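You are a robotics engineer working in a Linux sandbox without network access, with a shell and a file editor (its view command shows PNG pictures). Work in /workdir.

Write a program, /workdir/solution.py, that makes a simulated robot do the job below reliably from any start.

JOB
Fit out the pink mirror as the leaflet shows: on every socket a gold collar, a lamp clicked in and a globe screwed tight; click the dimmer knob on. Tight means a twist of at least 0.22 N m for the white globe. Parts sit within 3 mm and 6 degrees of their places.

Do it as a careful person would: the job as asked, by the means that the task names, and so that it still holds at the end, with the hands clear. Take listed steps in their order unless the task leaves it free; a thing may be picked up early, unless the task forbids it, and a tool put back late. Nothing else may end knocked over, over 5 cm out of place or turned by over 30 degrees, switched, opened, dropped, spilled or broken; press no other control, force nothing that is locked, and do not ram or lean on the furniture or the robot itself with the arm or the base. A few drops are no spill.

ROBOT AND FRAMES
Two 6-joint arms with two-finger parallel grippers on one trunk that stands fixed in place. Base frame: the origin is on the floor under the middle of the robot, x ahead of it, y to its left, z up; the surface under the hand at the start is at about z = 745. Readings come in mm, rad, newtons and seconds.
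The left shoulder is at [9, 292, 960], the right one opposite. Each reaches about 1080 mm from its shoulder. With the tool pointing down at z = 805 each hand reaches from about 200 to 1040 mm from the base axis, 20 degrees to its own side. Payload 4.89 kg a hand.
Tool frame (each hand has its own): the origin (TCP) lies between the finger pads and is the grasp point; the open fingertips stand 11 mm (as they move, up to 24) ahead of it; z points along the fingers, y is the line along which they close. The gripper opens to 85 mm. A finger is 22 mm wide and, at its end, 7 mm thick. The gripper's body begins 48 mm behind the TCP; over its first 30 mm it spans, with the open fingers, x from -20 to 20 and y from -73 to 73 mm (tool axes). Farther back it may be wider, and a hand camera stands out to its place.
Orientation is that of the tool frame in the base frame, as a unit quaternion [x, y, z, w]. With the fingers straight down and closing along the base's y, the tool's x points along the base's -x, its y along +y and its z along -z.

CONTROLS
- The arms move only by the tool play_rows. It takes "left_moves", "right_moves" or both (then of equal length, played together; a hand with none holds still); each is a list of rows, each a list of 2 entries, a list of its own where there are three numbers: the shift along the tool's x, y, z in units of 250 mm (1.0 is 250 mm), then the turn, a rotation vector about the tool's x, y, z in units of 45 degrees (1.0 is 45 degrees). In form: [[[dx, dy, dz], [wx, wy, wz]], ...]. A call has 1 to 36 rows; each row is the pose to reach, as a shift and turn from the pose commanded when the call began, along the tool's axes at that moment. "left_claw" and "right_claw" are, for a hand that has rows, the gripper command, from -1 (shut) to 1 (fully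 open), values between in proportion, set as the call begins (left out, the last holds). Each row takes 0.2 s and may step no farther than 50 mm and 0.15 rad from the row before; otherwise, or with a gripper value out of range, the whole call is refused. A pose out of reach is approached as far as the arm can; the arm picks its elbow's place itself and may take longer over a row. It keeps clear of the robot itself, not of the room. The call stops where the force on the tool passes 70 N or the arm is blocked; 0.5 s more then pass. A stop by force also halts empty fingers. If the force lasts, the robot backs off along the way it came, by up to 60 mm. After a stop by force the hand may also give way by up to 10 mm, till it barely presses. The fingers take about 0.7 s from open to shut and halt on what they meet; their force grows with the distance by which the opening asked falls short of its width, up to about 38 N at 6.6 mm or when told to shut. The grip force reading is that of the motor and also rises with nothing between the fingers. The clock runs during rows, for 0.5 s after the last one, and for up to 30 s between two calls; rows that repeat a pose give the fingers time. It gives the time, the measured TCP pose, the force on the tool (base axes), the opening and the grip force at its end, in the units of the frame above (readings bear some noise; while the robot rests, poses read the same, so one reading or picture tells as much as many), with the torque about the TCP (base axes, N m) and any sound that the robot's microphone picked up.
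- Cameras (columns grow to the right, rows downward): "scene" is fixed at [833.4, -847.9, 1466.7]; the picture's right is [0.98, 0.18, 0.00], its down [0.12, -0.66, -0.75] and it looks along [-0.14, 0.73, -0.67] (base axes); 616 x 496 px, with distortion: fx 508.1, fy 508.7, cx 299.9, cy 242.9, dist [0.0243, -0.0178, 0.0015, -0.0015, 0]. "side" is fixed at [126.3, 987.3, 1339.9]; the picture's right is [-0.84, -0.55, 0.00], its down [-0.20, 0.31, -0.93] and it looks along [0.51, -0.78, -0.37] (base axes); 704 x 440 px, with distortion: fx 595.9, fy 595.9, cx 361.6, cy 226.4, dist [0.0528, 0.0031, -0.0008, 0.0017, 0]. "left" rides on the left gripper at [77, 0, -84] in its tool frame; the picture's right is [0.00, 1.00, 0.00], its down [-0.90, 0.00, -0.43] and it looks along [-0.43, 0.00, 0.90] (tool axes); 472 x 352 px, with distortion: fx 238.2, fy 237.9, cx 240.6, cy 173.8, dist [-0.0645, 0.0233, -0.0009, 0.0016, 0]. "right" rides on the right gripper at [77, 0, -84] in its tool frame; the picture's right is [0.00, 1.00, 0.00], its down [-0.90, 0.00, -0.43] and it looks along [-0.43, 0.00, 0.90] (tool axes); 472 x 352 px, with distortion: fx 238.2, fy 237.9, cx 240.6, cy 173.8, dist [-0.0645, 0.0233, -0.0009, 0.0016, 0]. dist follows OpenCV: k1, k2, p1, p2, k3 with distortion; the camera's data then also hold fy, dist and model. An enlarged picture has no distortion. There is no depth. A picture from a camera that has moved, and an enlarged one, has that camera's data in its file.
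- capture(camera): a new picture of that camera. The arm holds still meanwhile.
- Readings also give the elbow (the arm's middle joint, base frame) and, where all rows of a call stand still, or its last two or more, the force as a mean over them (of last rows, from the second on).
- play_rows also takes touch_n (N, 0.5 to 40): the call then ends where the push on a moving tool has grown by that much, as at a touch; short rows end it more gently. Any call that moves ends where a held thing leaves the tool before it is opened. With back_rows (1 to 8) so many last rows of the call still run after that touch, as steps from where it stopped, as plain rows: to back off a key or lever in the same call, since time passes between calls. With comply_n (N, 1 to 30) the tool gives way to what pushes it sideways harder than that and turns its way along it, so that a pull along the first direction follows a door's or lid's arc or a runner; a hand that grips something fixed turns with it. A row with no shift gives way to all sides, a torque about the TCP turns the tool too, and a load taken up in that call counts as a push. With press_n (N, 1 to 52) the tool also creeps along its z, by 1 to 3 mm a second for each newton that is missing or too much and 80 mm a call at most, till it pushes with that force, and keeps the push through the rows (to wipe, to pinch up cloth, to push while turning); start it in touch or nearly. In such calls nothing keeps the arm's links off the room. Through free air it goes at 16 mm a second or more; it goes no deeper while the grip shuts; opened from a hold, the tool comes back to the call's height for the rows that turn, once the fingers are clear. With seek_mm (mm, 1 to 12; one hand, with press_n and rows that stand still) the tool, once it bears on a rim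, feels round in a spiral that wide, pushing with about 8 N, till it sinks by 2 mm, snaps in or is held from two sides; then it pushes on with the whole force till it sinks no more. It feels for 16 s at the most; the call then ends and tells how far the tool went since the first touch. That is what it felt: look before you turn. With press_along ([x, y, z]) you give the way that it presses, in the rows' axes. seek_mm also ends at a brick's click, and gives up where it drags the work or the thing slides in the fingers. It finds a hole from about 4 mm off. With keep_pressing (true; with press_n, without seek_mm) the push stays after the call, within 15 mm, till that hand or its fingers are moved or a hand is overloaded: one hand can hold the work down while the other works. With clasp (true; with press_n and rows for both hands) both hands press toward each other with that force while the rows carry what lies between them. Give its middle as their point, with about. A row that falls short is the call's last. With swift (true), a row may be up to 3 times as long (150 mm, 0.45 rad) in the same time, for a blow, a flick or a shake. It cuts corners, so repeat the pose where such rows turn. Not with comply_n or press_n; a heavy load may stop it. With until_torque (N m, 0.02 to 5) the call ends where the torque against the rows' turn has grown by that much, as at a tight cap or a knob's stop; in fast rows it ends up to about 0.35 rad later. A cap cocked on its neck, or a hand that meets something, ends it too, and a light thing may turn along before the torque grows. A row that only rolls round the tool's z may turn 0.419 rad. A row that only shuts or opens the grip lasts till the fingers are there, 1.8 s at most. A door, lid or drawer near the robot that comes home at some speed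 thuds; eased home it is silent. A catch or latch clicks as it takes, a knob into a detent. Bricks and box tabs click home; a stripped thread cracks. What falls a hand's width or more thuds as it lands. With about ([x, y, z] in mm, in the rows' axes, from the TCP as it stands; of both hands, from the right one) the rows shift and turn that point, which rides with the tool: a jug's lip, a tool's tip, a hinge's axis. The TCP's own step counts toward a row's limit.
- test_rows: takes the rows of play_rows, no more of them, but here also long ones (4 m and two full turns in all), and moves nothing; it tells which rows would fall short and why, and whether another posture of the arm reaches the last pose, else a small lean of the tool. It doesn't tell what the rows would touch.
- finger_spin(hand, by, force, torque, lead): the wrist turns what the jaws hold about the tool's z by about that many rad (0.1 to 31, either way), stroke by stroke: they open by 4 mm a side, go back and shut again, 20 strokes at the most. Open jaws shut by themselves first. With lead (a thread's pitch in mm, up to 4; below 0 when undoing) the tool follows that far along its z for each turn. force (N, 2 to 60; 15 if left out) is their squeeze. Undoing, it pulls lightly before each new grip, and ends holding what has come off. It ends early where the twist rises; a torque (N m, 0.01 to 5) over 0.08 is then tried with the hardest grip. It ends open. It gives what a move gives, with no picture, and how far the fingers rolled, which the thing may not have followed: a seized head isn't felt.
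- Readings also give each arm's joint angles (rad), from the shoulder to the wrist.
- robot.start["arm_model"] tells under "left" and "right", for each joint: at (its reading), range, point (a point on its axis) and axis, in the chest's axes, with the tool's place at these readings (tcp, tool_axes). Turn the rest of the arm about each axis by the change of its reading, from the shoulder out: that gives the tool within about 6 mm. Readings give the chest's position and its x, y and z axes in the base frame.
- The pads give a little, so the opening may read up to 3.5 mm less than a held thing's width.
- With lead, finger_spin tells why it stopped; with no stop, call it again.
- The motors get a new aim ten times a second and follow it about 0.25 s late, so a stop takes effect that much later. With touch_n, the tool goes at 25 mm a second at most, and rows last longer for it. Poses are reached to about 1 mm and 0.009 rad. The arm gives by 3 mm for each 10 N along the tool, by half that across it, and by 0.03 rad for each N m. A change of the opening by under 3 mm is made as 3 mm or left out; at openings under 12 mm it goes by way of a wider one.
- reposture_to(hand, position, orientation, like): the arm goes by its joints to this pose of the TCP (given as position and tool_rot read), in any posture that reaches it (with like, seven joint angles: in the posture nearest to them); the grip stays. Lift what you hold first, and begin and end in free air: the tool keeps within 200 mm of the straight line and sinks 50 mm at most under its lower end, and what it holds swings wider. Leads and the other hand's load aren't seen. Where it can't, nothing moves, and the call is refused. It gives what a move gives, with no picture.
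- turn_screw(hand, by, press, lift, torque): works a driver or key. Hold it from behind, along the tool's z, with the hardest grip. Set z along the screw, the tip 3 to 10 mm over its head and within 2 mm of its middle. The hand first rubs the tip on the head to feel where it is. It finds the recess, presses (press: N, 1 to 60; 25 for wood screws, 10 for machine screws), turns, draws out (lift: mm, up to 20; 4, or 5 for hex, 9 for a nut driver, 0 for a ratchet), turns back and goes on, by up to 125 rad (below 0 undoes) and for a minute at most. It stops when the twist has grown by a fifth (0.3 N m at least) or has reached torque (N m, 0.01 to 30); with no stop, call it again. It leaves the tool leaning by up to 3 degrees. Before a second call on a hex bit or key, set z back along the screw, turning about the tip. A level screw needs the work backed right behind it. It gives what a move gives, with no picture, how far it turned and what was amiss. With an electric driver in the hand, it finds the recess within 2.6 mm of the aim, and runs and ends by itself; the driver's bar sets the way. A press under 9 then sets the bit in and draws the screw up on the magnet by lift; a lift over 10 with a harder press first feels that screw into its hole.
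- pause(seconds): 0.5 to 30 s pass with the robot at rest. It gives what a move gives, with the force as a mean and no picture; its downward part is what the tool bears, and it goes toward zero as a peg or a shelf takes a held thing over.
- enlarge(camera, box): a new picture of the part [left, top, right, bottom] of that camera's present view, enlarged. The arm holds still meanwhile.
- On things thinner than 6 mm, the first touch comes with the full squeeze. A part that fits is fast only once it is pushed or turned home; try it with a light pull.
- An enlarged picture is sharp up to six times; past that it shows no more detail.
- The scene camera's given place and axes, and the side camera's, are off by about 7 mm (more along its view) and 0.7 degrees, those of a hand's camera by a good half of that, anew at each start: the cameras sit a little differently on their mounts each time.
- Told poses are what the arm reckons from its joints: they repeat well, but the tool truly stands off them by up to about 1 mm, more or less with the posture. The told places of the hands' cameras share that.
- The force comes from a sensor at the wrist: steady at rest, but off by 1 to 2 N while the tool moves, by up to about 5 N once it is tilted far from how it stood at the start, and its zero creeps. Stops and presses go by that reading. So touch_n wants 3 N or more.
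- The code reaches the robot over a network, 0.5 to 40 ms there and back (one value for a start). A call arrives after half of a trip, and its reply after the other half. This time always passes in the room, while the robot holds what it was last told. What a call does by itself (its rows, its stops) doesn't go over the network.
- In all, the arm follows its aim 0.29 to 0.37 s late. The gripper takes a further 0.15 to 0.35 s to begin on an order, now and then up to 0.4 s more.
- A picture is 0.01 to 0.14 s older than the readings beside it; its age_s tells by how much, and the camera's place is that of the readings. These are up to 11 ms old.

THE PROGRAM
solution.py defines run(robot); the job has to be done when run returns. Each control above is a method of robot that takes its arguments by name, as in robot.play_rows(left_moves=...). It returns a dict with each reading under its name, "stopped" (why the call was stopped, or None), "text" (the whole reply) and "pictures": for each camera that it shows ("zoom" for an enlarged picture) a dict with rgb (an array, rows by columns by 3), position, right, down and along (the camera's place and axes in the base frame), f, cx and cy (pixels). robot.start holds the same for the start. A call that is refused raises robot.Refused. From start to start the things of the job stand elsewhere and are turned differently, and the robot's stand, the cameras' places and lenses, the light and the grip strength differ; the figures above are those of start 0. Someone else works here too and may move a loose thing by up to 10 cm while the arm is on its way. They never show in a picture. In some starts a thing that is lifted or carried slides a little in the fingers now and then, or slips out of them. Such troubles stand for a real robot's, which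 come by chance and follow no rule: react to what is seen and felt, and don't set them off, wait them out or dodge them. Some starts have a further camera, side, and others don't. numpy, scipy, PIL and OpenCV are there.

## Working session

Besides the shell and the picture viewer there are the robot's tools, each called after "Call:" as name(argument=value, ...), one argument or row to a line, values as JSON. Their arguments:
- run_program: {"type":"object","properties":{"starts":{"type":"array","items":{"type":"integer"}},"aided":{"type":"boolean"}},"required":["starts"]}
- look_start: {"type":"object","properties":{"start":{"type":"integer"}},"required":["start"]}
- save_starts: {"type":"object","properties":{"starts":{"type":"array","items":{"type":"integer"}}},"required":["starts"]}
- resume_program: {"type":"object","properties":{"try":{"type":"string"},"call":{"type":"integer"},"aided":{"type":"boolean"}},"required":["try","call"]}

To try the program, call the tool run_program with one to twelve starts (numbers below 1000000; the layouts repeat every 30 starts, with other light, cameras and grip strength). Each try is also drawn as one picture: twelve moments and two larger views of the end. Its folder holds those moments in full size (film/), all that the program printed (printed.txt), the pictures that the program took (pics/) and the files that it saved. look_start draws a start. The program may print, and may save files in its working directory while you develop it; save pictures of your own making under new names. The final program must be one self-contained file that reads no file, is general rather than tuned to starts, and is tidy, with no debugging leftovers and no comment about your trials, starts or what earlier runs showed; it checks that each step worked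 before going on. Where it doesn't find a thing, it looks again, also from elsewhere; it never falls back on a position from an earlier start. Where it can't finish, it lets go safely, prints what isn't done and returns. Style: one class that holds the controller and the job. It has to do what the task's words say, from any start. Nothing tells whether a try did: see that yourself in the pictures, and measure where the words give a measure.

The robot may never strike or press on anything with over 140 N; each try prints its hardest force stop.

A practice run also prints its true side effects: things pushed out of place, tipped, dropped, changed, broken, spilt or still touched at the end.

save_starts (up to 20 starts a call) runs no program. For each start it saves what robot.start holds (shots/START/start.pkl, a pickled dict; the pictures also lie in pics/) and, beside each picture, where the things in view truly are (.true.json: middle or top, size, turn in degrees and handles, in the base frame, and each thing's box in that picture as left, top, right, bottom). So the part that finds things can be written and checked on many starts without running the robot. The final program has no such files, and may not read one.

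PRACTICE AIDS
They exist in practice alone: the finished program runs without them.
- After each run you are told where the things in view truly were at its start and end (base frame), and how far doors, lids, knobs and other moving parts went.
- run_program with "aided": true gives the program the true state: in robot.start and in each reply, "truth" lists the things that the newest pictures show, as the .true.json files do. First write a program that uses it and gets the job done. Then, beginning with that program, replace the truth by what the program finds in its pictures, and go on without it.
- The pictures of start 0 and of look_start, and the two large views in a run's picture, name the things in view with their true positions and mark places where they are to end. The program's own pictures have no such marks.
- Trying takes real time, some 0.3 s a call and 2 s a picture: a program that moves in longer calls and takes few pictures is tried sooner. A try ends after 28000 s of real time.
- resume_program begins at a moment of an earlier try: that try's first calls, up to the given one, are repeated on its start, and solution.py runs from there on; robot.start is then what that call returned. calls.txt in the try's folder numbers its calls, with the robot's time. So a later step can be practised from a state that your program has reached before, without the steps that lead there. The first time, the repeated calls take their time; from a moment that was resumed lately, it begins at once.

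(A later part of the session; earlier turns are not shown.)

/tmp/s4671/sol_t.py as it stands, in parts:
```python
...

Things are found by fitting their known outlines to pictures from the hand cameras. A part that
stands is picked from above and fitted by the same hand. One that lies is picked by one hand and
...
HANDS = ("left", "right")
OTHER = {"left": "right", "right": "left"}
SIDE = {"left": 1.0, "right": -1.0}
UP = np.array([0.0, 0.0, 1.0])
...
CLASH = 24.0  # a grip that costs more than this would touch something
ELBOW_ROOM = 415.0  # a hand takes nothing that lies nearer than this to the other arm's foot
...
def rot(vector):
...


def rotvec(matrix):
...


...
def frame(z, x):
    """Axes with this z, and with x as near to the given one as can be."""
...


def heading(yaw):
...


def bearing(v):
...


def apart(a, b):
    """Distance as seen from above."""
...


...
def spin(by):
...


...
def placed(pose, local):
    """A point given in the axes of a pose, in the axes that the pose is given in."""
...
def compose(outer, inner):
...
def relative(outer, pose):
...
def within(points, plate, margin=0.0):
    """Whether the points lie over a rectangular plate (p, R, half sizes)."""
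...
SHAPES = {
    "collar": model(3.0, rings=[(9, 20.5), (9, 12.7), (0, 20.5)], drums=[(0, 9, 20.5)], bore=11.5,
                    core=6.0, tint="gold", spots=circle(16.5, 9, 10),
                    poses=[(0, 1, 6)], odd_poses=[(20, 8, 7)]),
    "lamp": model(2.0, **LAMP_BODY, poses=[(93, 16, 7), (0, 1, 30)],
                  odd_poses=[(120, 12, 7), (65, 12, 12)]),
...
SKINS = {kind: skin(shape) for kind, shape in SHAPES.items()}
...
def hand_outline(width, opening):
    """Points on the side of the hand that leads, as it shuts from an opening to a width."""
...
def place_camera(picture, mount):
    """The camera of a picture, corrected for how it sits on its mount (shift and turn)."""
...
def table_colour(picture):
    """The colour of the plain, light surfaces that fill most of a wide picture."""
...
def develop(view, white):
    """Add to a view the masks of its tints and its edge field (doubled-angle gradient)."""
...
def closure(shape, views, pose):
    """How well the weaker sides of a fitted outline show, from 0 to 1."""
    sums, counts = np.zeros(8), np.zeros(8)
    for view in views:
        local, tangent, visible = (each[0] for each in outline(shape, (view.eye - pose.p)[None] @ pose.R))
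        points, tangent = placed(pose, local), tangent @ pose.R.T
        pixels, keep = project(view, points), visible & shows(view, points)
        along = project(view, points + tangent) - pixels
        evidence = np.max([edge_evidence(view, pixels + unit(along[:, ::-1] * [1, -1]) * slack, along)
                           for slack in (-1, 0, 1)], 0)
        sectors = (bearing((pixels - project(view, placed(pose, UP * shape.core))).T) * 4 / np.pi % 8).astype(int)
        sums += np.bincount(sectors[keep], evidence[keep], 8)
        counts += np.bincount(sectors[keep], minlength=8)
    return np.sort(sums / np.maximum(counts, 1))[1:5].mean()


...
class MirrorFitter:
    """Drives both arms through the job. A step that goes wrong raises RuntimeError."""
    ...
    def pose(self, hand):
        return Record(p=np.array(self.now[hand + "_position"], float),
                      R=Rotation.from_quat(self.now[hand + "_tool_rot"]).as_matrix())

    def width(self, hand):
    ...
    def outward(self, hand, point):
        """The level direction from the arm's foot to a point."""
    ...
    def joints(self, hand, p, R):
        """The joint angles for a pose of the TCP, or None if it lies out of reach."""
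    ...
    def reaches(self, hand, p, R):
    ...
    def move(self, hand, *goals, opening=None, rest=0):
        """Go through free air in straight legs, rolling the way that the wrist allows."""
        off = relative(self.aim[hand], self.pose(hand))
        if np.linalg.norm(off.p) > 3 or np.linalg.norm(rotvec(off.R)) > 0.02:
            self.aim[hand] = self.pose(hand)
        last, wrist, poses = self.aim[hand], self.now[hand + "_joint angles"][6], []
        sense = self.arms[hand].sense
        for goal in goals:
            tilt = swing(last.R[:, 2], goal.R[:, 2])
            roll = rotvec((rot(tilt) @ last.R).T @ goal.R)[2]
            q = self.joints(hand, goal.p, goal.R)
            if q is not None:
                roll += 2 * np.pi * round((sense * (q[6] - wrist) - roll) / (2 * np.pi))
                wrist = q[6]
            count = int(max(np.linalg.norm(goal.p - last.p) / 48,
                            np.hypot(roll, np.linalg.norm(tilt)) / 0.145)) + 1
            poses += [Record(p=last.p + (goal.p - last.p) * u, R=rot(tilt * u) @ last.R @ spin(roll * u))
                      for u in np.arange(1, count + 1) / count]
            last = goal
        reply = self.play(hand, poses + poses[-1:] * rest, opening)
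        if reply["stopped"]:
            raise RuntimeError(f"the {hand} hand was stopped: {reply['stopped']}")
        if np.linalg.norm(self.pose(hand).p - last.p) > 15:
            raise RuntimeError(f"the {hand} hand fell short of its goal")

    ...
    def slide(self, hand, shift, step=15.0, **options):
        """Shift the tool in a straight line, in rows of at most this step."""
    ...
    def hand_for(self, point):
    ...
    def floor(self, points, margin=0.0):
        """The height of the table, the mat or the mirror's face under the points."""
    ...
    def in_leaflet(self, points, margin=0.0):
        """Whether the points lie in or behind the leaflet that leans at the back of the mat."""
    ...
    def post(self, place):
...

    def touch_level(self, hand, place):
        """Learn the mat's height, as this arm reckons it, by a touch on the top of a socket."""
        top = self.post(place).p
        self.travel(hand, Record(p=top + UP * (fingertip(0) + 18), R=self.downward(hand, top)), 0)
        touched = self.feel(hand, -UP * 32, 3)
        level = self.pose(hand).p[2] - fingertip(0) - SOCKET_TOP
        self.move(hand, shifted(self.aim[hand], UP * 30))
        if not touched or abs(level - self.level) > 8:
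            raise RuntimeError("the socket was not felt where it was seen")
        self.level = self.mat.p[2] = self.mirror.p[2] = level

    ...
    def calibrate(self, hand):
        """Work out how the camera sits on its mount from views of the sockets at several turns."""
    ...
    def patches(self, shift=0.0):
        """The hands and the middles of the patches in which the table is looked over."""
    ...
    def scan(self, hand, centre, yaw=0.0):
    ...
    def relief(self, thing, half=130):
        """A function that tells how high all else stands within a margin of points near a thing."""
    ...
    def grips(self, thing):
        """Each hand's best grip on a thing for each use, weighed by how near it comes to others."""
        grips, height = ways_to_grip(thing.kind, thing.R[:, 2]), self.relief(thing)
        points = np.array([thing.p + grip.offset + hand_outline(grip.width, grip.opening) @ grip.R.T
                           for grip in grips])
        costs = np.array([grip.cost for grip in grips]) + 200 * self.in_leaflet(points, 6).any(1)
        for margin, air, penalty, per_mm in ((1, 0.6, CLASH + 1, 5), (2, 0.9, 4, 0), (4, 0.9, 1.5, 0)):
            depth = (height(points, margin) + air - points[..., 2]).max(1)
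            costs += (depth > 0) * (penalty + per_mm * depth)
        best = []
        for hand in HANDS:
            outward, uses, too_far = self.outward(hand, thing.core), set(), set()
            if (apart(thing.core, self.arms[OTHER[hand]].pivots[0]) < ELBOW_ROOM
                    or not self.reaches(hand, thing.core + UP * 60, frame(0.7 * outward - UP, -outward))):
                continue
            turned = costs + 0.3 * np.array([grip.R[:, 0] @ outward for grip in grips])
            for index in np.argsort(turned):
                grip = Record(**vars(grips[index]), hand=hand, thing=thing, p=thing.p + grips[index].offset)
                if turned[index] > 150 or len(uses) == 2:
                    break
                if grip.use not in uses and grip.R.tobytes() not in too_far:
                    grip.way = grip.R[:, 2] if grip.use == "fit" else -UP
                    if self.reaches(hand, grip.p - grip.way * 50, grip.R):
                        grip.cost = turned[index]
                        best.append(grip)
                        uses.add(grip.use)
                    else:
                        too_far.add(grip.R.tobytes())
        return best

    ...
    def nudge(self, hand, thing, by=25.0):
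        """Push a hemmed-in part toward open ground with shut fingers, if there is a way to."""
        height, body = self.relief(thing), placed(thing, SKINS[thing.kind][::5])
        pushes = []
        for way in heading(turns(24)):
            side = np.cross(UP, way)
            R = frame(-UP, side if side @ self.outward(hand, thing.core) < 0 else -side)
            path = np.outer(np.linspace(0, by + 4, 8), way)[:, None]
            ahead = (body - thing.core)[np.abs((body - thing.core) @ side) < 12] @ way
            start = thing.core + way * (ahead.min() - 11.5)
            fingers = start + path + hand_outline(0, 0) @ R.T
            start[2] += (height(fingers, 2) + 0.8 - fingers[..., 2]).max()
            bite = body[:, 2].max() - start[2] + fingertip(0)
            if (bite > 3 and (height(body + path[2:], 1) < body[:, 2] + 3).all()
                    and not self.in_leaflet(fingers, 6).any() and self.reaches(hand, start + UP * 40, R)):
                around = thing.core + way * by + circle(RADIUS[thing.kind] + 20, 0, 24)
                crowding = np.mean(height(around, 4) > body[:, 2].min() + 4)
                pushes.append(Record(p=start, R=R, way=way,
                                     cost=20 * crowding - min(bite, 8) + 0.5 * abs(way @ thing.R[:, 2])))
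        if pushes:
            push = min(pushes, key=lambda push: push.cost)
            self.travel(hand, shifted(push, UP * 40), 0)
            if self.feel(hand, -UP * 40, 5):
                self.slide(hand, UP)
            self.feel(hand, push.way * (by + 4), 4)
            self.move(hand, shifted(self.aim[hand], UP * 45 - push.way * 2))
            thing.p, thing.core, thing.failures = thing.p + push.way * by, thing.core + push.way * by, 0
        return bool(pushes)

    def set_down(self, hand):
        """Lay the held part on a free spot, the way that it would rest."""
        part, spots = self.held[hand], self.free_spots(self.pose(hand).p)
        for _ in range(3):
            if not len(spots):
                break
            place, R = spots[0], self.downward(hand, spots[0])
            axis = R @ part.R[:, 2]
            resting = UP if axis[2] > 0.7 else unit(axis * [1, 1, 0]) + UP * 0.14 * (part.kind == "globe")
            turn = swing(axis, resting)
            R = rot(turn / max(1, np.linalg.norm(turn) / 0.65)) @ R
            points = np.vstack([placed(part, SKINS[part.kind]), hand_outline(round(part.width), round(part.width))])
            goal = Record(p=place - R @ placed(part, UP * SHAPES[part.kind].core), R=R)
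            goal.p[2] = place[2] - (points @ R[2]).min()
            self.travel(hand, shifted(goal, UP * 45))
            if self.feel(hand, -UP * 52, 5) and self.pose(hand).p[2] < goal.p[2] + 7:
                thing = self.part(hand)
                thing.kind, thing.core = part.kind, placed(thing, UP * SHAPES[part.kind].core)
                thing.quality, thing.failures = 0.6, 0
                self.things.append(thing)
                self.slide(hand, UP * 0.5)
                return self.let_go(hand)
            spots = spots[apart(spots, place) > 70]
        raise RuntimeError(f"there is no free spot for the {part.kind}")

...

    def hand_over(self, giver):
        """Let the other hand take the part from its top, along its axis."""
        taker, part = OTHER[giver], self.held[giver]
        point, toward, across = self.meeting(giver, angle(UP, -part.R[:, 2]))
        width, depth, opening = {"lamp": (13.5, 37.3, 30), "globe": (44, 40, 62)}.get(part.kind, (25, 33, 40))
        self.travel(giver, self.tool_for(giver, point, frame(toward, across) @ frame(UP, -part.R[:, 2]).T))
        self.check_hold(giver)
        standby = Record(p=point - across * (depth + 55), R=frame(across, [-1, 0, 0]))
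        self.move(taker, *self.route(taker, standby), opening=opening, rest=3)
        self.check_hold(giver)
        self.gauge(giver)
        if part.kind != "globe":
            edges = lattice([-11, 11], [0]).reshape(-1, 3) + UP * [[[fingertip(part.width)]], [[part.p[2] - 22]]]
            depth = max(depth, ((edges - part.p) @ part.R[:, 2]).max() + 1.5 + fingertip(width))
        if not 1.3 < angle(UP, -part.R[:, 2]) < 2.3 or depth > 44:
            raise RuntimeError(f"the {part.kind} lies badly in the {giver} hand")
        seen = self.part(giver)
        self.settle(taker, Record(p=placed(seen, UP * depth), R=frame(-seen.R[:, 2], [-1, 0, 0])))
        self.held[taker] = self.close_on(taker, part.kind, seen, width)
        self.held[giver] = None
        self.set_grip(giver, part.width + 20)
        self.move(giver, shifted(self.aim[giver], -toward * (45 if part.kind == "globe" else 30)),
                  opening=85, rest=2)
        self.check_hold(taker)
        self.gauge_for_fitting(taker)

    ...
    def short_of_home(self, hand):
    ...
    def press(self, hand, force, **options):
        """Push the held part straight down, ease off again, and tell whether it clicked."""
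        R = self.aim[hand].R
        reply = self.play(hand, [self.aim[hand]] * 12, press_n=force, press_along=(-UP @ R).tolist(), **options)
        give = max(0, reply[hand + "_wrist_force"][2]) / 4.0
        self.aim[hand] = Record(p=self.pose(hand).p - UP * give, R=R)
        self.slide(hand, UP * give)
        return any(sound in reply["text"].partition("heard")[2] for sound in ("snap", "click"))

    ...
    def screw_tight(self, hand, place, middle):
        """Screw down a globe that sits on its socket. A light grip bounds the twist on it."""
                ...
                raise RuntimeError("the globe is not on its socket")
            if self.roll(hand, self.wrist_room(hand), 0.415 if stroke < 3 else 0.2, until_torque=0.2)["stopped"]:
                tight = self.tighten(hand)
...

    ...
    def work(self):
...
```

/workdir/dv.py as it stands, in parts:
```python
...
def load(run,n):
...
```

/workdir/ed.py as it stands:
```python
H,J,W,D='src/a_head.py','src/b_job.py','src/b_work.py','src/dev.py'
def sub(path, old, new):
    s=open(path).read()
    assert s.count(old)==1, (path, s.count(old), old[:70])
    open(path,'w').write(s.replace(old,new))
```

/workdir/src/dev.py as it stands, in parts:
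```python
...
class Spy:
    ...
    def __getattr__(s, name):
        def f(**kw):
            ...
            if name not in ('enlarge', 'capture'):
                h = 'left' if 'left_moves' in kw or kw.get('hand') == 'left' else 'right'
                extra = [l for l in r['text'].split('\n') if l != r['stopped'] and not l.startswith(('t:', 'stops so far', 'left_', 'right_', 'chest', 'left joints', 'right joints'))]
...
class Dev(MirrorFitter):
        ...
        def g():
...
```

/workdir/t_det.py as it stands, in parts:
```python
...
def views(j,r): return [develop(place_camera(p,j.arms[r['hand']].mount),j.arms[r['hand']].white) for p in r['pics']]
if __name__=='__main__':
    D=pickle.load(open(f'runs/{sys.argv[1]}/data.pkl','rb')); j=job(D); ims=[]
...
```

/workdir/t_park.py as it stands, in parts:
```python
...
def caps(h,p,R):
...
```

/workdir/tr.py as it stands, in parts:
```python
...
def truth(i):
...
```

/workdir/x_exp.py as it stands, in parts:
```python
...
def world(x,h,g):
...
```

```bash
cd /workdir; python3 - <<'E'
from ed import *
sub(W,'''            if (apart(thing.core, self.arms[OTHER[hand]].pivots[0]) < ELBOW_ROOM
                    or not self.reaches(hand, thing.core + UP * 60, frame(0.7 * outward - UP, -outward))):
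                continue
''','''            if (apart(thing.core, self.arms[OTHER[hand]].pivots[0]) < ELBOW_ROOM or not any(
                    self.reaches(hand, thing.core + UP * 60, frame(lean * outward - UP, -outward))
                    for lean in (0, 0.7))):
                continue
''')
sub(W,'self.feel(hand, push.way * (by + 4), 4)','self.slide(hand, push.way * (by + 4), 4, touch_n=15)')
E
cat > t_mock.py <<'E'
"""t_mock.py first last [move]: kinematic dry run of the whole job (no physics, no vision)"""
from t_det import *
import sol_t, t_park, collections, copy, io, contextlib
KIND={'gold collar':'collar','yellow lamp capsule':'lamp','white globe':'globe'}
def mk(kind,core,axis):
    R=frame(axis,[.3,.8,.1]); return Record(kind=kind,core=np.array(core,float),R=R,p=np.array(core,float)-R[:,2]*SHAPES[kind].core,quality=.6,failures=0)
sol_t.closure=lambda *a:1
def ffit(shape,views,p,R,*a): return Record(p=np.reshape(p,(-1,3)).mean(0),R=np.reshape(R,(-1,3,3))[0],quality=.7)
class Mock(MirrorFitter):
    def __init__(s,i,seed,move):
        st=pickle.load(open(f'shots/{i%30}/start.pkl','rb')); super().__init__(Record(start=st,Refused=KeyError)); s.rng=rng=np.random.default_rng(seed); s.rows=0; s.bad=collections.Counter(); s.gap=(999,); s.count=collections.Counter()
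        pic=st['pictures']['scene']; s.find_mat([develop(place_camera(pic,np.zeros(6)),table_colour(pic))]); s.mat.half=np.array([146.,s.mat.half[1]])
        T=truth(i%30); m=[t for t in T if 'mirror' in t['name']][0]
        s.mirror=Record(p=np.r_[m['centre'][:2],s.level],R=spin(np.radians(m['yaw']+90)),half=np.array([112.5,145]))
        s.world=[]
        for x in (-113,-51):
            for y in (172,244,316): s.world.append(mk('holder',placed(s.mat,np.array([x,y+20,10.])),UP)); s.world[-1].R=s.mat.R
        for t in T:
            if t['name'] in KIND: s.add(KIND[t['name']],np.array(t['centre']),t['tilt']<30,move)
        for kind,n,c in (('lamp',6,(-80,260)),('globe',6,(60,-330)),('knob',1,(-110,-320))):
            while sum(t.kind==kind for t in s.world)<n: s.add(kind,placed(s.mat,np.r_[c,0.]),kind=='knob',1,130)
    def add(s,kind,c,up,move,far=100):
        for k in range(300):
            d=heading(s.rng.uniform(0,7))*(far*np.sqrt(s.rng.uniform())*(s.rng.uniform()<move or k>0)); p=c+d; fl=s.floor(p)
            if kind=='lamp' and up and (k or d.any()): up=False
            tilt,_,h=[q for q in SHAPES[kind].poses if (q[0]==0)==up or kind=='collar'][0]
            t=mk(kind,np.r_[p[:2],fl+h],spin(s.rng.uniform(0,7))@rot([0,np.radians(tilt),0])@UP); body=placed(t,SKINS[kind][::9])
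            s.things=[o for o in s.world if not(up and kind=='lamp' and o.kind=='holder')]
            if (s.relief(t)(body,1)<=body[:,2]+1.5).all() and not s.in_leaflet(body,2).any() and not within(p,s.mirror): break
        s.things=[]; s.world.append(t)
    def call(s,control,**a):
        h='left' if 'left_moves' in a else 'right'; o=OTHER[h]; rows=a[h+'_moves']; assert len(rows)<=36; last=s.aim[h]; q6=s.now[h+'_joint angles'][6]
        who=[]; fr=sys._getframe(1)
        while fr.f_code.co_name not in('fit_one','work'):
            if fr.f_code.co_name not in('play','move','slide','travel','attempt'): who.append(fr.f_code.co_name)
            fr=fr.f_back
        who='<'.join(who[:2]); oc=t_park.caps(o,s.pose(o).p,s.pose(o).R); s.rows+=len(rows)+2.5
        if h+'_claw' in a: s.now[h+'_width']=max((a[h+'_claw']+1)*42.5,s.stop_at if a[h+'_claw']<0.1 and who.startswith(('set_grip<close_on','set_grip<regrip')) else 0)
        for n,(d,w) in enumerate(rows):
            P=compose(s.aim[h],Record(p=np.array(d)*250,R=rot(np.array(w)*np.pi/4))); st=relative(last,P); w=rotvec(st.R)
            if np.linalg.norm(st.p)>50 or np.linalg.norm(w)>(0.419 if np.linalg.norm(w[:2])<1e-6 else 0.15): s.bad['step '+who]+=1
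            q=s.joints(h,P.p,P.R)
            if q is None: s.bad[('reach-end ' if n==len(rows)-1 else 'reach ')+who]+=1
            else:
                if abs(q[6]-q6)>2: s.bad['wrap '+who]+=1
                q6=q[6]; s.now[h+'_joint angles']=q
                if oc is not None and (n%3==0 or n==len(rows)-1) and not any(k in who for k in('hand_over','show')):
                    s.gap=min(s.gap,(round(t_park.gap(t_park.caps(h,P.p,P.R),oc)),who,h,tuple(P.p.round().astype(int).tolist())))
            pts=placed(P,hand_outline(round(s.width(h)),round(s.width(h))))
            if s.in_leaflet(pts[pts[:,2]<s.level+270],2).any(): s.bad['leaflet '+who]+=1
            if s.held[h]: pts=np.vstack([pts,placed(compose(P,s.held[h]),SKINS[s.held[h].kind][::30])])
            if pts[:,2].min()<s.level+95 and not any(k in who for k in('lower','press','roll','regrip','let_go','touch','pull','nudge','set_down')):
                keep=s.things; s.things=[t for t in s.world if t is not s.target]; hh=s.relief(Record(core=P.p))(pts,0); s.things=keep
                if (hh>pts[:,2]+.5).any(): s.bad['hit '+who]+=1
            last=P
        s.now[h+'_position']=last.p; s.now[h+'_tool_rot']=Rotation.from_matrix(last.R).as_quat()
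        return {'stopped':None,'text':'heard: snap',h+'_wrist_force':[0,0,0],h+'_torque':[0,0,0]}
    stop_at=0; target=None
    def look(s,*a): s.count['pics']+=1; return None
    def find_mat(s,v):
        if v[0] is not None and s.mat is None: super().find_mat(v)
    def find_mirror(s,v): pass
    def adjust_camera(s,*a): pass
    def prepare(s):
        for h in HANDS: s.move(h,Record(p=np.array([430,230*SIDE[h],s.level+330]),R=frame([np.sin(.26),0,-np.cos(.26)],[-1,0,0])),opening=85)
        for h in HANDS: s.calibrate(h)
        for h,c in s.patches(): s.scan(h,c)
    def feel(s,h,shift,step=2):
        who=sys._getframe(1).f_code.co_name; k={'touch_level':18/32,'set_down':45/52}.get(who,1); s.slide(h,shift*k,step); return k<1
    def take_stock(s,views,centre,half):
        seen=[copy.copy(t) for t in s.world if apart(t.core,centre)<half*.8]; w=[t for t in s.world if apart(t.core,centre)<half*.8]
        for t,r in zip(seen,w): t.real=r; t.failures=max([o.failures for o in s.things if apart(o.core,t.core)<5]+[0])
        s.things=seen+[o for o in s.things if apart(o.core,centre)>half*.8]; return seen
    def close_on(s,h,kind,pose,width): s.stop_at=width; r=super().close_on(h,kind,pose,width); s.stop_at=44; return r
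    def pick(s,g):
        s.target=g.thing.real; s.count[g.thing.kind[0]+'-'+(g.use if g.place is not None else 'shift')]+=1
        if g.cost>CLASH: s.bad['clash %s %s'%(g.thing.kind,g.thing.core.round())]+=1
        super().pick(g); s.world=[t for t in s.world if t is not g.thing.real]
    def nudge(s,h,t):
        r=super().nudge(h,t); s.count['nudge']+=r; t.real.p,t.real.core=t.p,t.core; return r
    def set_down(s,h):
        super().set_down(h); t=s.things[-1]; up=t.R[2,2]>.7; tilt,_,hh=[q for q in SHAPES[t.kind].poses if (q[0]==0)==(up and t.kind!='lamp')][0]
        s.world.append(mk(t.kind,np.r_[t.core[:2],s.floor(t.core)+hh],spin(bearing(t.R[:,2]))@rot([0,np.radians(tilt),0])@UP))
    def see_held(s,*a): return [None,None]
    def gauge_for_fitting(s,h): s.held[h].R=s.held[h].R@spin(s.rng.uniform(0,7))
    def lower(s,h,step): s.feel(h,-UP*(s.short_of_home(h)-5*(s.held[h].kind=='globe')),step); return 0
    def press(s,*a,**k): return True
    def screw_tight(s,h,place,m): s.strokes=0; super().screw_tight(h,place,m)
    def roll(s,h,by,step,rest=0,**o):
        r=super().roll(h,by,step,rest); s.strokes+='until_torque' in o; r['stopped']=s.strokes>3 and 'until_torque' in o; return r
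    def tighten(s,h): return True
    def pull_mirror(s,far):
        s.count['pull']+=1; s.pulling=-s.outward(s.hand_for(s.post(far).p),s.post(far).p)*20; super().pull_mirror(far)
    def relocate_mirror(s,h): s.mirror.p=s.mirror.p+s.pulling; s.pulling=0; super().relocate_mirror(h)
    pulling=0
    def attempt(s,step,*a):
        if s.mishaps>5: return True
        return super().attempt(step,*a)
if __name__=='__main__':
    a,b=map(int,sys.argv[1:3]); move=float(sys.argv[3]) if len(sys.argv)>3 else 0
    for i in range(a,b):
        t0=time.time(); j=Mock(i,i,move); sol_t.fit=ffit; out=io.StringIO()
        with contextlib.redirect_stdout(out): j.work()
        print(i,'t%.0f'%(j.rows*.2),'gap',j.gap if j.gap[0]<60 else j.gap[0],{k:v for k,v in j.count.items() if 'shift' in k or k in('nudge','pull')},dict(j.bad),{k:v for k,v in collections.Counter(out.getvalue().splitlines()).items() if 'fitted out' not in k},flush=True)
E
export OMP_NUM_THREADS=1 OPENBLAS_NUM_THREADS=1; time (python3 t_mock.py 0 15 > /tmp/m1.txt 2>&1 & python3 t_mock.py 15 30 > /tmp/m2.txt 2>&1; wait); cat /tmp/m1.txt /tmp/m2.txt | tr -d "'" | cut -c1-420
```

```text
0 t927 gap (-37, set_grip<close_on, left, (580, 29, 916)) {c-shift: 1} {} {}
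1 t1002 gap (-37, set_grip<close_on, left, (430, 29, 916)) {c-shift: 2, nudge: 0, g-shift: 1} {leaflet settle<line_up: 8, leaflet feel<lower: 24, leaflet set_grip<let_go: 5, leaflet let_go<seat_collar: 2, leaflet look_down<close_up: 51, clash collar [778. 252. 751.]: 1, leaflet pick<pick: 3, leaflet set_grip<regrip: 16, leaflet regrip<screw_tight: 8, leaflet roll<roll: 201, leaflet let_go<screw_tight: 4, leaflet park
2 t1036 gap (-37, set_grip<close_on, left, (569, 29, 916)) {pull: 1, c-shift: 2, l-shift: 1, g-shift: 2} {} {}
Traceback (most recent call last):
  File "/workdir/t_mock.py", line 103, in <module>
    with contextlib.redirect_stdout(out): j.work()
                                          ~~~~~~^^
  File "/tmp/s4691/sol_t.py", line 1538, in work
    done = prepared and all(self.fit_all(kind) for kind in PLACES)
                        ~~~^^^^^^^^^^^^^^^^^^^^^^^^^^^^^^^^^^^^^^^
  File "/tmp/s4691/sol_t.py", line 1538, in <genexpr>
    done = prepared and all(self.fit_all(kind) for kind in PLACES)
                            ~~~~~~~~~~~~^^^^^^
  File "/tmp/s4691/sol_t.py", line 1522, in fit_all
    if not self.attempt(self.fit_one, kind):
           ~~~~~~~~~~~~^^^^^^^^^^^^^^^^^^^^
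  File "/workdir/t_mock.py", line 98, in attempt
    return super().attempt(step,*a)
           ~~~~~~~~~~~~~~~^^^^^^^^^
  File "/tmp/s4691/sol_t.py", line 1512, in attempt
    step(*arguments)
    ~~~~^^^^^^^^^^^^
  File "/tmp/s4691/sol_t.py", line 1480, in fit_one
    there = [thing for thing in self.close_up(grip.hand, wanted)
                                ~~~~~~~~~~~~~^^^^^^^^^^^^^^^^^^^
  File "/tmp/s4691/sol_t.py", line 987, in close_up
    views = [self.look_down(hand, point, 245, 105, self.variation(), *offset) for offset in offsets]
             ~~~~~~~~~~~~~~^^^^^^^^^^^^^^^^^^^^^^^^^^^^^^^^^^^^^^^^^^^^^^^^^^
  File "/tmp/s4691/sol_t.py", line 720, in look_down
    self.travel(hand, self.nearest(hand, eye - R @ self.arms[hand].camera.p, R),
    ~~~~~~~~~~~^^^^^^^^^^^^^^^^^^^^^^^^^^^^^^^^^^^^^^^^^^^^^^^^^^^^^^^^^^^^^^^^^
  File "/tmp/s4691/sol_t.py", line 693, in travel
    self.move(hand, *self.route(hand, goal), opening=opening, rest=rest)
    ~~~~~~~~~^^^^^^^^^^^^^^^^^^^^^^^^^^^^^^^^^^^^^^^^^^^^^^^^^^^^^^^^^^^
  File "/tmp/s4691/sol_t.py", line 644, in move
    reply = self.play(hand, poses + poses[-1:] * rest, opening)
  File "/tmp/s4691/sol_t.py", line 618, in play
    reply = self.call("play_rows", **{hand + "_moves": rows}, **options)
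  File "/workdir/t_mock.py", line 48, in call
    s.gap=min(s.gap,(round(t_park.gap(t_park.caps(h,P.p,P.R),oc)),who,h,tuple(P.p.round().astype(int).tolist())))
                           ~~~~~~~~~~^^^^^^^^^^^^^^^^^^^^^^^^^^^
  File "/workdir/t_park.py", line 13, in gap
    def gap(a,b): return (np.linalg.norm(a[:,None,:3]-b[None,:,:3],axis=-1)-a[:,None,3]-b[None,:,3]).min()
                                         ~^^^^^^^^^^^
TypeError: NoneType object is not subscriptable
15 t933 gap (-37, set_grip<close_on, left, (435, 29, 916)) {l-shift: 1} {} {}
Traceback (most recent call last):
  File "/workdir/t_mock.py", line 103, in <module>
    with contextlib.redirect_stdout(out): j.work()
                                          ~~~~~~^^
  File "/tmp/s4692/sol_t.py", line 1538, in work
    done = prepared and all(self.fit_all(kind) for kind in PLACES)
                        ~~~^^^^^^^^^^^^^^^^^^^^^^^^^^^^^^^^^^^^^^^
  File "/tmp/s4692/sol_t.py", line 1538, in <genexpr>
    done = prepared and all(self.fit_all(kind) for kind in PLACES)
                            ~~~~~~~~~~~~^^^^^^
  File "/tmp/s4692/sol_t.py", line 1522, in fit_all
    if not self.attempt(self.fit_one, kind):
           ~~~~~~~~~~~~^^^^^^^^^^^^^^^^^^^^
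  File "/workdir/t_mock.py", line 98, in attempt
    return super().attempt(step,*a)
           ~~~~~~~~~~~~~~~^^^^^^^^^
  File "/tmp/s4692/sol_t.py", line 1512, in attempt
    step(*arguments)
    ~~~~^^^^^^^^^^^^
  File "/tmp/s4692/sol_t.py", line 1474, in fit_one
    self.search(kind, self.mirror.p)
    ~~~~~~~~~~~^^^^^^^^^^^^^^^^^^^^^
  File "/tmp/s4692/sol_t.py", line 979, in search
    self.scan(hand, centre, yaw)
    ~~~~~~~~~^^^^^^^^^^^^^^^^^^^
  File "/tmp/s4692/sol_t.py", line 964, in scan
    self.take_stock([self.look_down(hand, centre, 330, 200, yaw)], centre, 260)
                     ~~~~~~~~~~~~~~^^^^^^^^^^^^^^^^^^^^^^^^^^^^^
  File "/tmp/s4692/sol_t.py", line 720, in look_down
    self.travel(hand, self.nearest(hand, eye - R @ self.arms[hand].camera.p, R),
    ~~~~~~~~~~~^^^^^^^^^^^^^^^^^^^^^^^^^^^^^^^^^^^^^^^^^^^^^^^^^^^^^^^^^^^^^^^^^
  File "/tmp/s4692/sol_t.py", line 693, in travel
    self.move(hand, *self.route(hand, goal), opening=opening, rest=rest)
    ~~~~~~~~~^^^^^^^^^^^^^^^^^^^^^^^^^^^^^^^^^^^^^^^^^^^^^^^^^^^^^^^^^^^
  File "/tmp/s4692/sol_t.py", line 644, in move
    reply = self.play(hand, poses + poses[-1:] * rest, opening)
  File "/tmp/s4692/sol_t.py", line 618, in play
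    reply = self.call("play_rows", **{hand + "_moves": rows}, **options)
  File "/workdir/t_mock.py", line 48, in call
    s.gap=min(s.gap,(round(t_park.gap(t_park.caps(h,P.p,P.R),oc)),who,h,tuple(P.p.round().astype(int).tolist())))
                           ~~~~~~~~~~^^^^^^^^^^^^^^^^^^^^^^^^^^^
  File "/workdir/t_park.py", line 13, in gap
    def gap(a,b): return (np.linalg.norm(a[:,None,:3]-b[None,:,:3],axis=-1)-a[:,None,3]-b[None,:,3]).min()
                                         ~^^^^^^^^^^^
TypeError: NoneType object is not subscriptable
real	1m26.149s
user	2m3.684s
sys	0m0.824s
```

```bash
cd /workdir; python3 - <<'E'
from ed import *
M='t_mock.py'
sub(M,"s.mat.half=np.array([146.,s.mat.half[1]])","t_park.j=s; s.matok=abs(s.mat.half[0]-146)<10 and abs(s.mat.half[1]-385)<25")
sub(M,"        s.world=[]\n","        s.world=[]\n        if not s.matok: s.mat=Record(p=s.mirror.p+[8,0,0],R=np.eye(3),half=np.array([146.,385]))\n")
sub(M,"who='<'.join(who[:2]);","full=' '.join(who); who='<'.join(who[:2]);")
sub(M,"not any(k in who for k in('hand_over','show'))","not any(k in full for k in('hand_over','show'))")
sub(M,"print(i,'t%.0f'%(j.rows*.2),","print(i,'' if j.matok else 'nomat','t%.0f'%(j.rows*.2),")
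E
export OMP_NUM_THREADS=1 OPENBLAS_NUM_THREADS=1; time (python3 t_mock.py 0 15 > /tmp/m1.txt 2>&1 & python3 t_mock.py 15 30 > /tmp/m2.txt 2>&1; wait); cat /tmp/m1.txt /tmp/m2.txt | grep -v '^ ' | tr -d "'" | cut -c1-420
```

```text
0 nomat t927 gap (14, park<hover, right, (572, -59, 947)) {c-shift: 1, l-shift: 1} {} {}
1 nomat t937 gap (8, park<hover, right, (431, -60, 953)) {nudge: 0, c-shift: 1} {clash collar [562. 239. 760.]: 1} {}
2 nomat t982 gap (14, park<hover, left, (562, 59, 947)) {pull: 1, c-shift: 1, g-shift: 2} {} {}
3 nomat t905 gap (8, park<hover, right, (478, -58, 956)) {} {} {}
4 nomat t928 gap (12, park<hover, right, (478, -54, 942)) {l-shift: 1} {leaflet look_down<close_up: 4, leaflet pick<pick: 1} {}
5 nomat t961 gap (13, park<hover, left, (478, 59, 947)) {l-shift: 2} {} {}
6 nomat t937 gap (14, park<hover, right, (525, -59, 947)) {l-shift: 1, g-shift: 1} {leaflet look_down<close_up: 4, leaflet pick<pick: 1} {}
7 nomat t900 gap (14, park<hover, left, (527, 59, 947)) {l-shift: 1} {} {}
8 nomat t938 gap (14, park<hover, right, (525, -59, 947)) {l-shift: 1} {} {}
9 nomat t989 gap (8, park<hover, right, (534, -58, 953)) {c-shift: 1, l-shift: 2} {} {}
10 nomat t965 gap (11, park<hover, right, (526, -57, 947)) {nudge: 1, l-shift: 1} {clash lamp [575.  91. 761.]: 1} {}
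11 nomat t1167 gap (13, park<hover, left, (478, 59, 947)) {l-shift: 1} {} {Mishap: no globe can be reached: 6, Not done: 0 collar(s), 0 lamp(s), 1 globe(s), 1 knob(s) still to fit, 0 globe(s) not tight.: 1}
12 nomat t934 gap (11, park<hover, left, (431, 57, 947)) {l-shift: 2, nudge: 0} {leaflet look_down<close_up: 11, leaflet pick<pick: 1, clash lamp [485. 180. 761.]: 1, reach let_go<set_down: 1, reach-end let_go<set_down: 1, reach look_down<close_up: 1} {}
13 nomat t1000 gap (7, park<hover, left, (431, 58, 953)) {l-shift: 3, nudge: 0} {clash lamp [795. 310. 752.]: 1, hit feel<pick: 1, hit set_grip<close_on: 1} {}
14 nomat t964 gap (7, park<hover, right, (431, -58, 953)) {l-shift: 1} {} {}
15 nomat t940 gap (7, park<hover, right, (436, -60, 953)) {l-shift: 1} {leaflet roll<roll: 12, leaflet set_grip<regrip: 3, leaflet regrip<screw_tight: 3, leaflet set_grip<let_go: 1} {}
16 nomat t696 gap (31, park<hover, left, (526, 74, 924)) {} {} {Mishap: no lamp can be reached: 6, Not done: 0 collar(s), 1 lamp(s), 6 globe(s), 1 knob(s) still to fit, 0 globe(s) not tight.: 1}
17 nomat t1005 gap (13, park<hover, left, (478, 59, 947)) {l-shift: 2, g-shift: 1} {} {}
18 nomat t908 gap (7, park<hover, left, (431, 58, 953)) {} {} {}
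19 nomat t919 gap (14, park<hover, right, (525, -59, 947)) {nudge: 1} {leaflet look_down<close_up: 5} {}
20 nomat t970 gap (13, park<hover, left, (478, 59, 947)) {l-shift: 2, g-shift: 1} {} {}
21 nomat t962 gap (13, park<hover, right, (431, -59, 947)) {l-shift: 2} {} {}
22 nomat t936 gap (5, park<hover, right, (526, -53, 947)) {l-shift: 1} {} {}
23 nomat t909 gap (11, park<hover, right, (526, -57, 947)) {nudge: 0, c-shift: 1} {clash collar [886. 294. 751.]: 1, hit feel<pick: 1, hit set_grip<close_on: 1} {}
24 nomat t891 gap (14, park<hover, right, (572, -59, 947)) {c-shift: 1} {} {}
25 nomat t984 gap (0, park<hover, left, (431, 51, 953)) {l-shift: 3, g-shift: 1} {leaflet look_down<close_up: 5, leaflet pick<pick: 2} {}
26 nomat t968 gap (0, park<hover, right, (526, -51, 953)) {l-shift: 1, g-shift: 1} {leaflet look_down<close_up: 4, leaflet pick<pick: 1} {}
27 nomat t958 gap (10, park<hover, right, (525, -60, 953)) {g-shift: 1} {} {}
28 nomat t950 gap (14, park<hover, right, (550, -59, 947)) {} {} {}
29 nomat t1010 gap (14, park<hover, right, (525, -59, 947)) {c-shift: 1, l-shift: 4} {leaflet look_down<close_up: 5} {}
real	5m26.636s
user	10m27.899s
sys	0m3.485s
```

```bash
cd /workdir; python3 - <<'E'
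from dv import *
for run,n in (('015_start33',49),('016_start36',45),('018_start73',13),('014_start2',13),('013_start0',13)):
    d=pickle.load(open(f'runs/{run}/dbg/{n}.pkl','rb')); m=d['mat']; print(run,m.p,m.half,np.degrees(bearing(m.R[:,0])).round(1),d['mirror'].p, [relative(m,t).p[:2].round() for t in d['things'] if t.kind=='holder'])
from t_mock import *
for i in range(30):
    st=pickle.load(open(f'shots/{i}/start.pkl','rb')); j=MirrorFitter(Record(start=st)); pic=st['pictures']['scene']; j.find_mat([develop(place_camera(pic,np.zeros(6)),table_colour(pic))])
    T=truth(i); far=max((min(apart(np.array(t['centre']),j.arms[h].pivots[0]) for h in HANDS),t['name'][:6],t['centre']) for t in T)
    print(i,j.mat.p[:2].round(),j.mat.half.round(),np.degrees(bearing(j.mat.R[:,0])).round(1),'%.0f'%far[0],far[1:])
E
```

```text
015_start33 [674.4 -39.2 753.7] [162.3 380.5] -0.3 [655.  -39.1 753.7] [array([-114.,  343.]), array([-51., 271.]), array([-52., 343.])]
016_start36 [725.  -88.  753.7] [162. 379.] 0.0 [705.1 -89.1 753.7] [array([-113.,  272.])]Traceback (most recent call last):
  File "<stdin>", line 3, in <module>
KeyError: 'mat'
```

```bash
cd /workdir; python3 - <<'E'
from t_mock import *
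for i in range(30):
    st=pickle.load(open(f'shots/{i}/start.pkl','rb')); j=MirrorFitter(Record(start=st)); pic=st['pictures']['scene']; j.find_mat([develop(place_camera(pic,np.zeros(6)),table_colour(pic))])
    T=truth(i); far=max((min(apart(np.array(t['centre']),j.arms[h].pivots[0]) for h in HANDS),t['name'][:6],t['centre']) for t in T); m=[t for t in T if 'mirror' in t['name']][0]
    print(i,j.mat.p[:2].round(),j.mat.half.round(),np.degrees(bearing(j.mat.R[:,0])).round(1),'mirror',(m['centre']-j.mat.p)[:2].round(),'%.0f'%far[0],far[1:])
E
```

```text
0 [788. -65.] [160. 372.] 0.2 mirror [-33.  25.] 878 ('gold c', [919.0, 240.0, 758.0])
1 [520.  10.] [271. 382.] -0.2 mirror [85.  0.] 750 ('yellow', [796.0, 276.0, 754.0])
2 [776. -93.] [161. 384.] 0.0 mirror [-14.  32.] 920 ('yellow', [966.0, 260.0, 753.0])
3 [677. -21.] [166. 394.] -0.2 mirror [-22. -19.] 784 ('gold c', [823.0, 239.0, 758.0])
4 [675.  48.] [162. 385.] 0.0 mirror [-20.  12.] 843 ('white ', [874.0, -201.0, 766.0])
5 [669. 104.] [162. 383.] -0.2 mirror [-14.   6.] 810 ('white ', [807.0, -106.0, 775.0])
6 [ 572. -225.] [323. 526.] 0.0 mirror [133. 135.] 868 ('gold c', [899.0, 196.0, 755.0])
7 [690. -86.] [159. 381.] 0.0 mirror [17. -5.] 800 ('gold c', [825.0, 186.0, 758.0])
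8 [704. -33.] [159. 376.] -0.8 mirror [ 1. -7.] 862 ('yellow', [903.0, 240.0, 752.0])
9 [723.  -4.] [160. 375.] 0.0 mirror [ -9. -25.] 842 ('gold c', [895.0, 309.0, 756.0])
10 [636. -68.] [263. 387.] 0.0 mirror [ 69. -22.] 849 ('gold c', [877.0, 190.0, 758.0])
11 [681. 101.] [162. 386.] 0.0 mirror [-26.   9.] 812 ('white ', [801.0, -88.0, 775.0])
12 [569.   6.] [220. 379.] 0.0 mirror [36.  4.] 800 ('white ', [753.0, 21.0, 775.0])
13 [621.  72.] [162. 385.] 0.0 mirror [-16. -12.] 750 ('white ', [804.0, -325.0, 767.0])
14 [633. -80.] [161. 385.] -0.2 mirror [-28. -10.] 748 ('gold c', [745.0, 121.0, 758.0])
15 [ 721. -147.] [277. 648.] 21.3 mirror [-111.  190.] 708 ('white ', [710.0, -140.0, 781.0])
16 [736.  18.] [161. 379.] 0.0 mirror [-31.  -8.] 866 ('yellow', [907.0, 238.0, 753.0])
17 [814.  -2.] [294. 392.] -0.9 mirror [-159.   12.] 775 ('gold c', [834.0, 375.0, 758.0])
18 [630.  63.] [161. 383.] 0.4 mirror [-25.  -3.] 739 ('gold c', [799.0, 418.0, 755.0])
19 [735.  52.] [162. 384.] 0.4 mirror [-30.   8.] 883 ('yellow', [940.0, 345.0, 753.0])
20 [ 684. -117.] [165. 398.] 0.2 mirror [-29.  27.] 836 ('gold c', [806.0, -43.0, 758.0])
21 [805.  70.] [344. 365.] 0.0 mirror [-200.  -10.] 735 ('white ', [735.0, -130.0, 775.0])
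22 [ 570. -134.] [321. 483.] 0.0 mirror [135.  94.] 853 ('gold c', [896.0, 253.0, 755.0])
23 [732.  63.] [161. 380.] 0.0 mirror [-27.  -3.] 890 ('gold c', [858.0, 27.0, 758.0])
24 [779. -53.] [162. 385.] -0.3 mirror [-24.  13.] 903 ('gold c', [939.0, 213.0, 757.0])
25 [633. -40.] [161. 380.] 0.5 mirror [-28.   0.] 786 ('white ', [839.0, -312.0, 768.0])
26 [635.   2.] [230. 382.] 0.2 mirror [70.  8.] 879 ('white ', [939.0, -430.0, 767.0])
27 [ 564. -192.] [315. 529.] 0.0 mirror [141. 152.] 844 ('gold c', [883.0, 231.0, 758.0])
28 [566. 201.] [314. 524.] 0.7 mirror [ 165. -135.] 889 ('white ', [942.0, -307.0, 766.0])
29 [714.  -9.] [164. 390.] -0.6 mirror [-9. 19.] 826 ('gold c', [873.0, 274.0, 758.0])
```

```bash
cd /workdir; python3 - <<'E'
from ed import *
M='t_mock.py'
sub(M,"s.matok=abs(s.mat.half[0]-146)<10 and abs(s.mat.half[1]-385)<25","s.matok=abs(s.mat.half[0]-162)<8 and abs(s.mat.half[1]-385)<25")
sub(M,"if not s.matok: s.mat=Record(p=s.mirror.p+[8,0,0],R=np.eye(3),half=np.array([146.,385]))","s.mat=Record(p=s.mat.p if i%30 in(2,7,9) else s.mirror.p+[20,0,0],R=np.eye(3),half=np.array([162.,380]))")
sub(M,"for y in (172,244,316): s.world.append(mk('holder',placed(s.mat,np.array([x,y+20,10.])),UP))","for y in (199,271,343): s.world.append(mk('holder',placed(s.mat,np.array([x,y,10.])),UP))")
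sub(M,"'' if j.matok else 'nomat',","")
sub(M,"any(): s.bad['leaflet '+who]+=1","any(): s.bad['leaflet '+who]+=1; os.environ.get('V') and print('leaf',who,n,len(rows),relative(s.mat,P).p,P.R[:,0].round(1),P.R[:,2].round(1),((pts[s.in_leaflet(pts,2)]-P.p)@P.R)[:1],file=sys.stderr)")
sub(M,"not any(k in full for k in('hand_over','show'))","not any(k in full for k in('hand_over','show','park hover'))")
sub(M,"        if s.mishaps>5: return True\n","        if s.mishaps>5: return True\n        if s.mishaps==5 and step==s.fit_one: print('left',[(t.kind,(t.core-s.mat.p).round(),t.core.round()) for t in s.world if t.kind==a[0]])\n")
E
export OMP_NUM_THREADS=1 OPENBLAS_NUM_THREADS=1; time (V=1 python3 t_mock.py 0 15 > /tmp/m1.txt 2>/tmp/e1.txt & V=1 python3 t_mock.py 15 30 > /tmp/m2.txt 2>/tmp/e2.txt; wait); cat /tmp/m1.txt /tmp/m2.txt | grep -v '^ ' | tr -d "'" | cut -c1-420; cat /tmp/e1.txt /tmp/e2.txt | sed 's/  */ /g' | awk '{if (c[$2]++%4==0) print}' | head -30
```

```text
0 t971 gap 227 {c-shift: 1, l-shift: 2} {} {}
1 t1044 gap 98 {l-shift: 5} {} {}
2 t1048 gap 218 {pull: 1, c-shift: 2, l-shift: 1, g-shift: 2} {} {}
3 t936 gap 127 {l-shift: 2, nudge: 1} {} {}
4 t988 gap 124 {l-shift: 2, g-shift: 1} {} {}
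5 t922 gap 129 {l-shift: 1} {} {}
6 t885 gap 269 {} {} {}
7 t903 gap 290 {} {} {}
8 t920 gap 135 {l-shift: 2, nudge: 1} {} {}
9 t962 gap 168 {c-shift: 1, l-shift: 1} {} {}
10 t899 gap 187 {l-shift: 1} {} {}
11 t974 gap 82 {l-shift: 2, g-shift: 1} {} {}
12 t974 gap 93 {l-shift: 2} {} {}
13 t1004 gap 95 {l-shift: 3} {} {}
14 t1036 gap 127 {l-shift: 4} {} {}
15 t970 gap 98 {l-shift: 2} {} {}
16 t737 gap 182 {l-shift: 2} {} {Mishap: no lamp can be reached: 6, "left [(lamp, array([182., 228.,  -2.]), array([907., 238., 752.]))]": 1, Not done: 0 collar(s), 1 lamp(s), 6 globe(s), 1 knob(s) still to fit, 0 globe(s) not tight.: 1}
17 t1006 gap 128 {l-shift: 2, g-shift: 1} {} {}
18 t922 gap 124 {} {} {}
19 t982 gap 145 {l-shift: 3} {} {}
20 t961 gap 170 {l-shift: 2} {} {}
21 t966 gap 123 {l-shift: 4} {} {}
22 t965 gap 184 {l-shift: 1, g-shift: 1} {} {}
23 t985 gap 165 {l-shift: 3} {} {}
24 t928 gap 232 {c-shift: 1, l-shift: 1} {} {}
25 t955 gap 153 {l-shift: 1} {leaflet look_down<close_up: 4, leaflet pick<pick: 1} {}
26 t928 gap 173 {} {} {}
27 t993 gap 165 {l-shift: 1, g-shift: 1} {} {}
28 t946 gap 167 {} {} {}
29 t901 gap 195 {l-shift: 1} {} {}
leaf look_down<close_up 6 10 [ 232.3 -223.9 156. ] [-1. -0.1 0. ] [ 0. 0. -1.] [[-58. 24. -60.]]
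leaf pick<pick 0 18 [ 232.3 -223.9 156. ] [-1. -0.1 0. ] [ 0. 0. -1.] [[-58. 24. -60.]]
real	5m52.848s
user	11m13.581s
sys	0m3.797s
```

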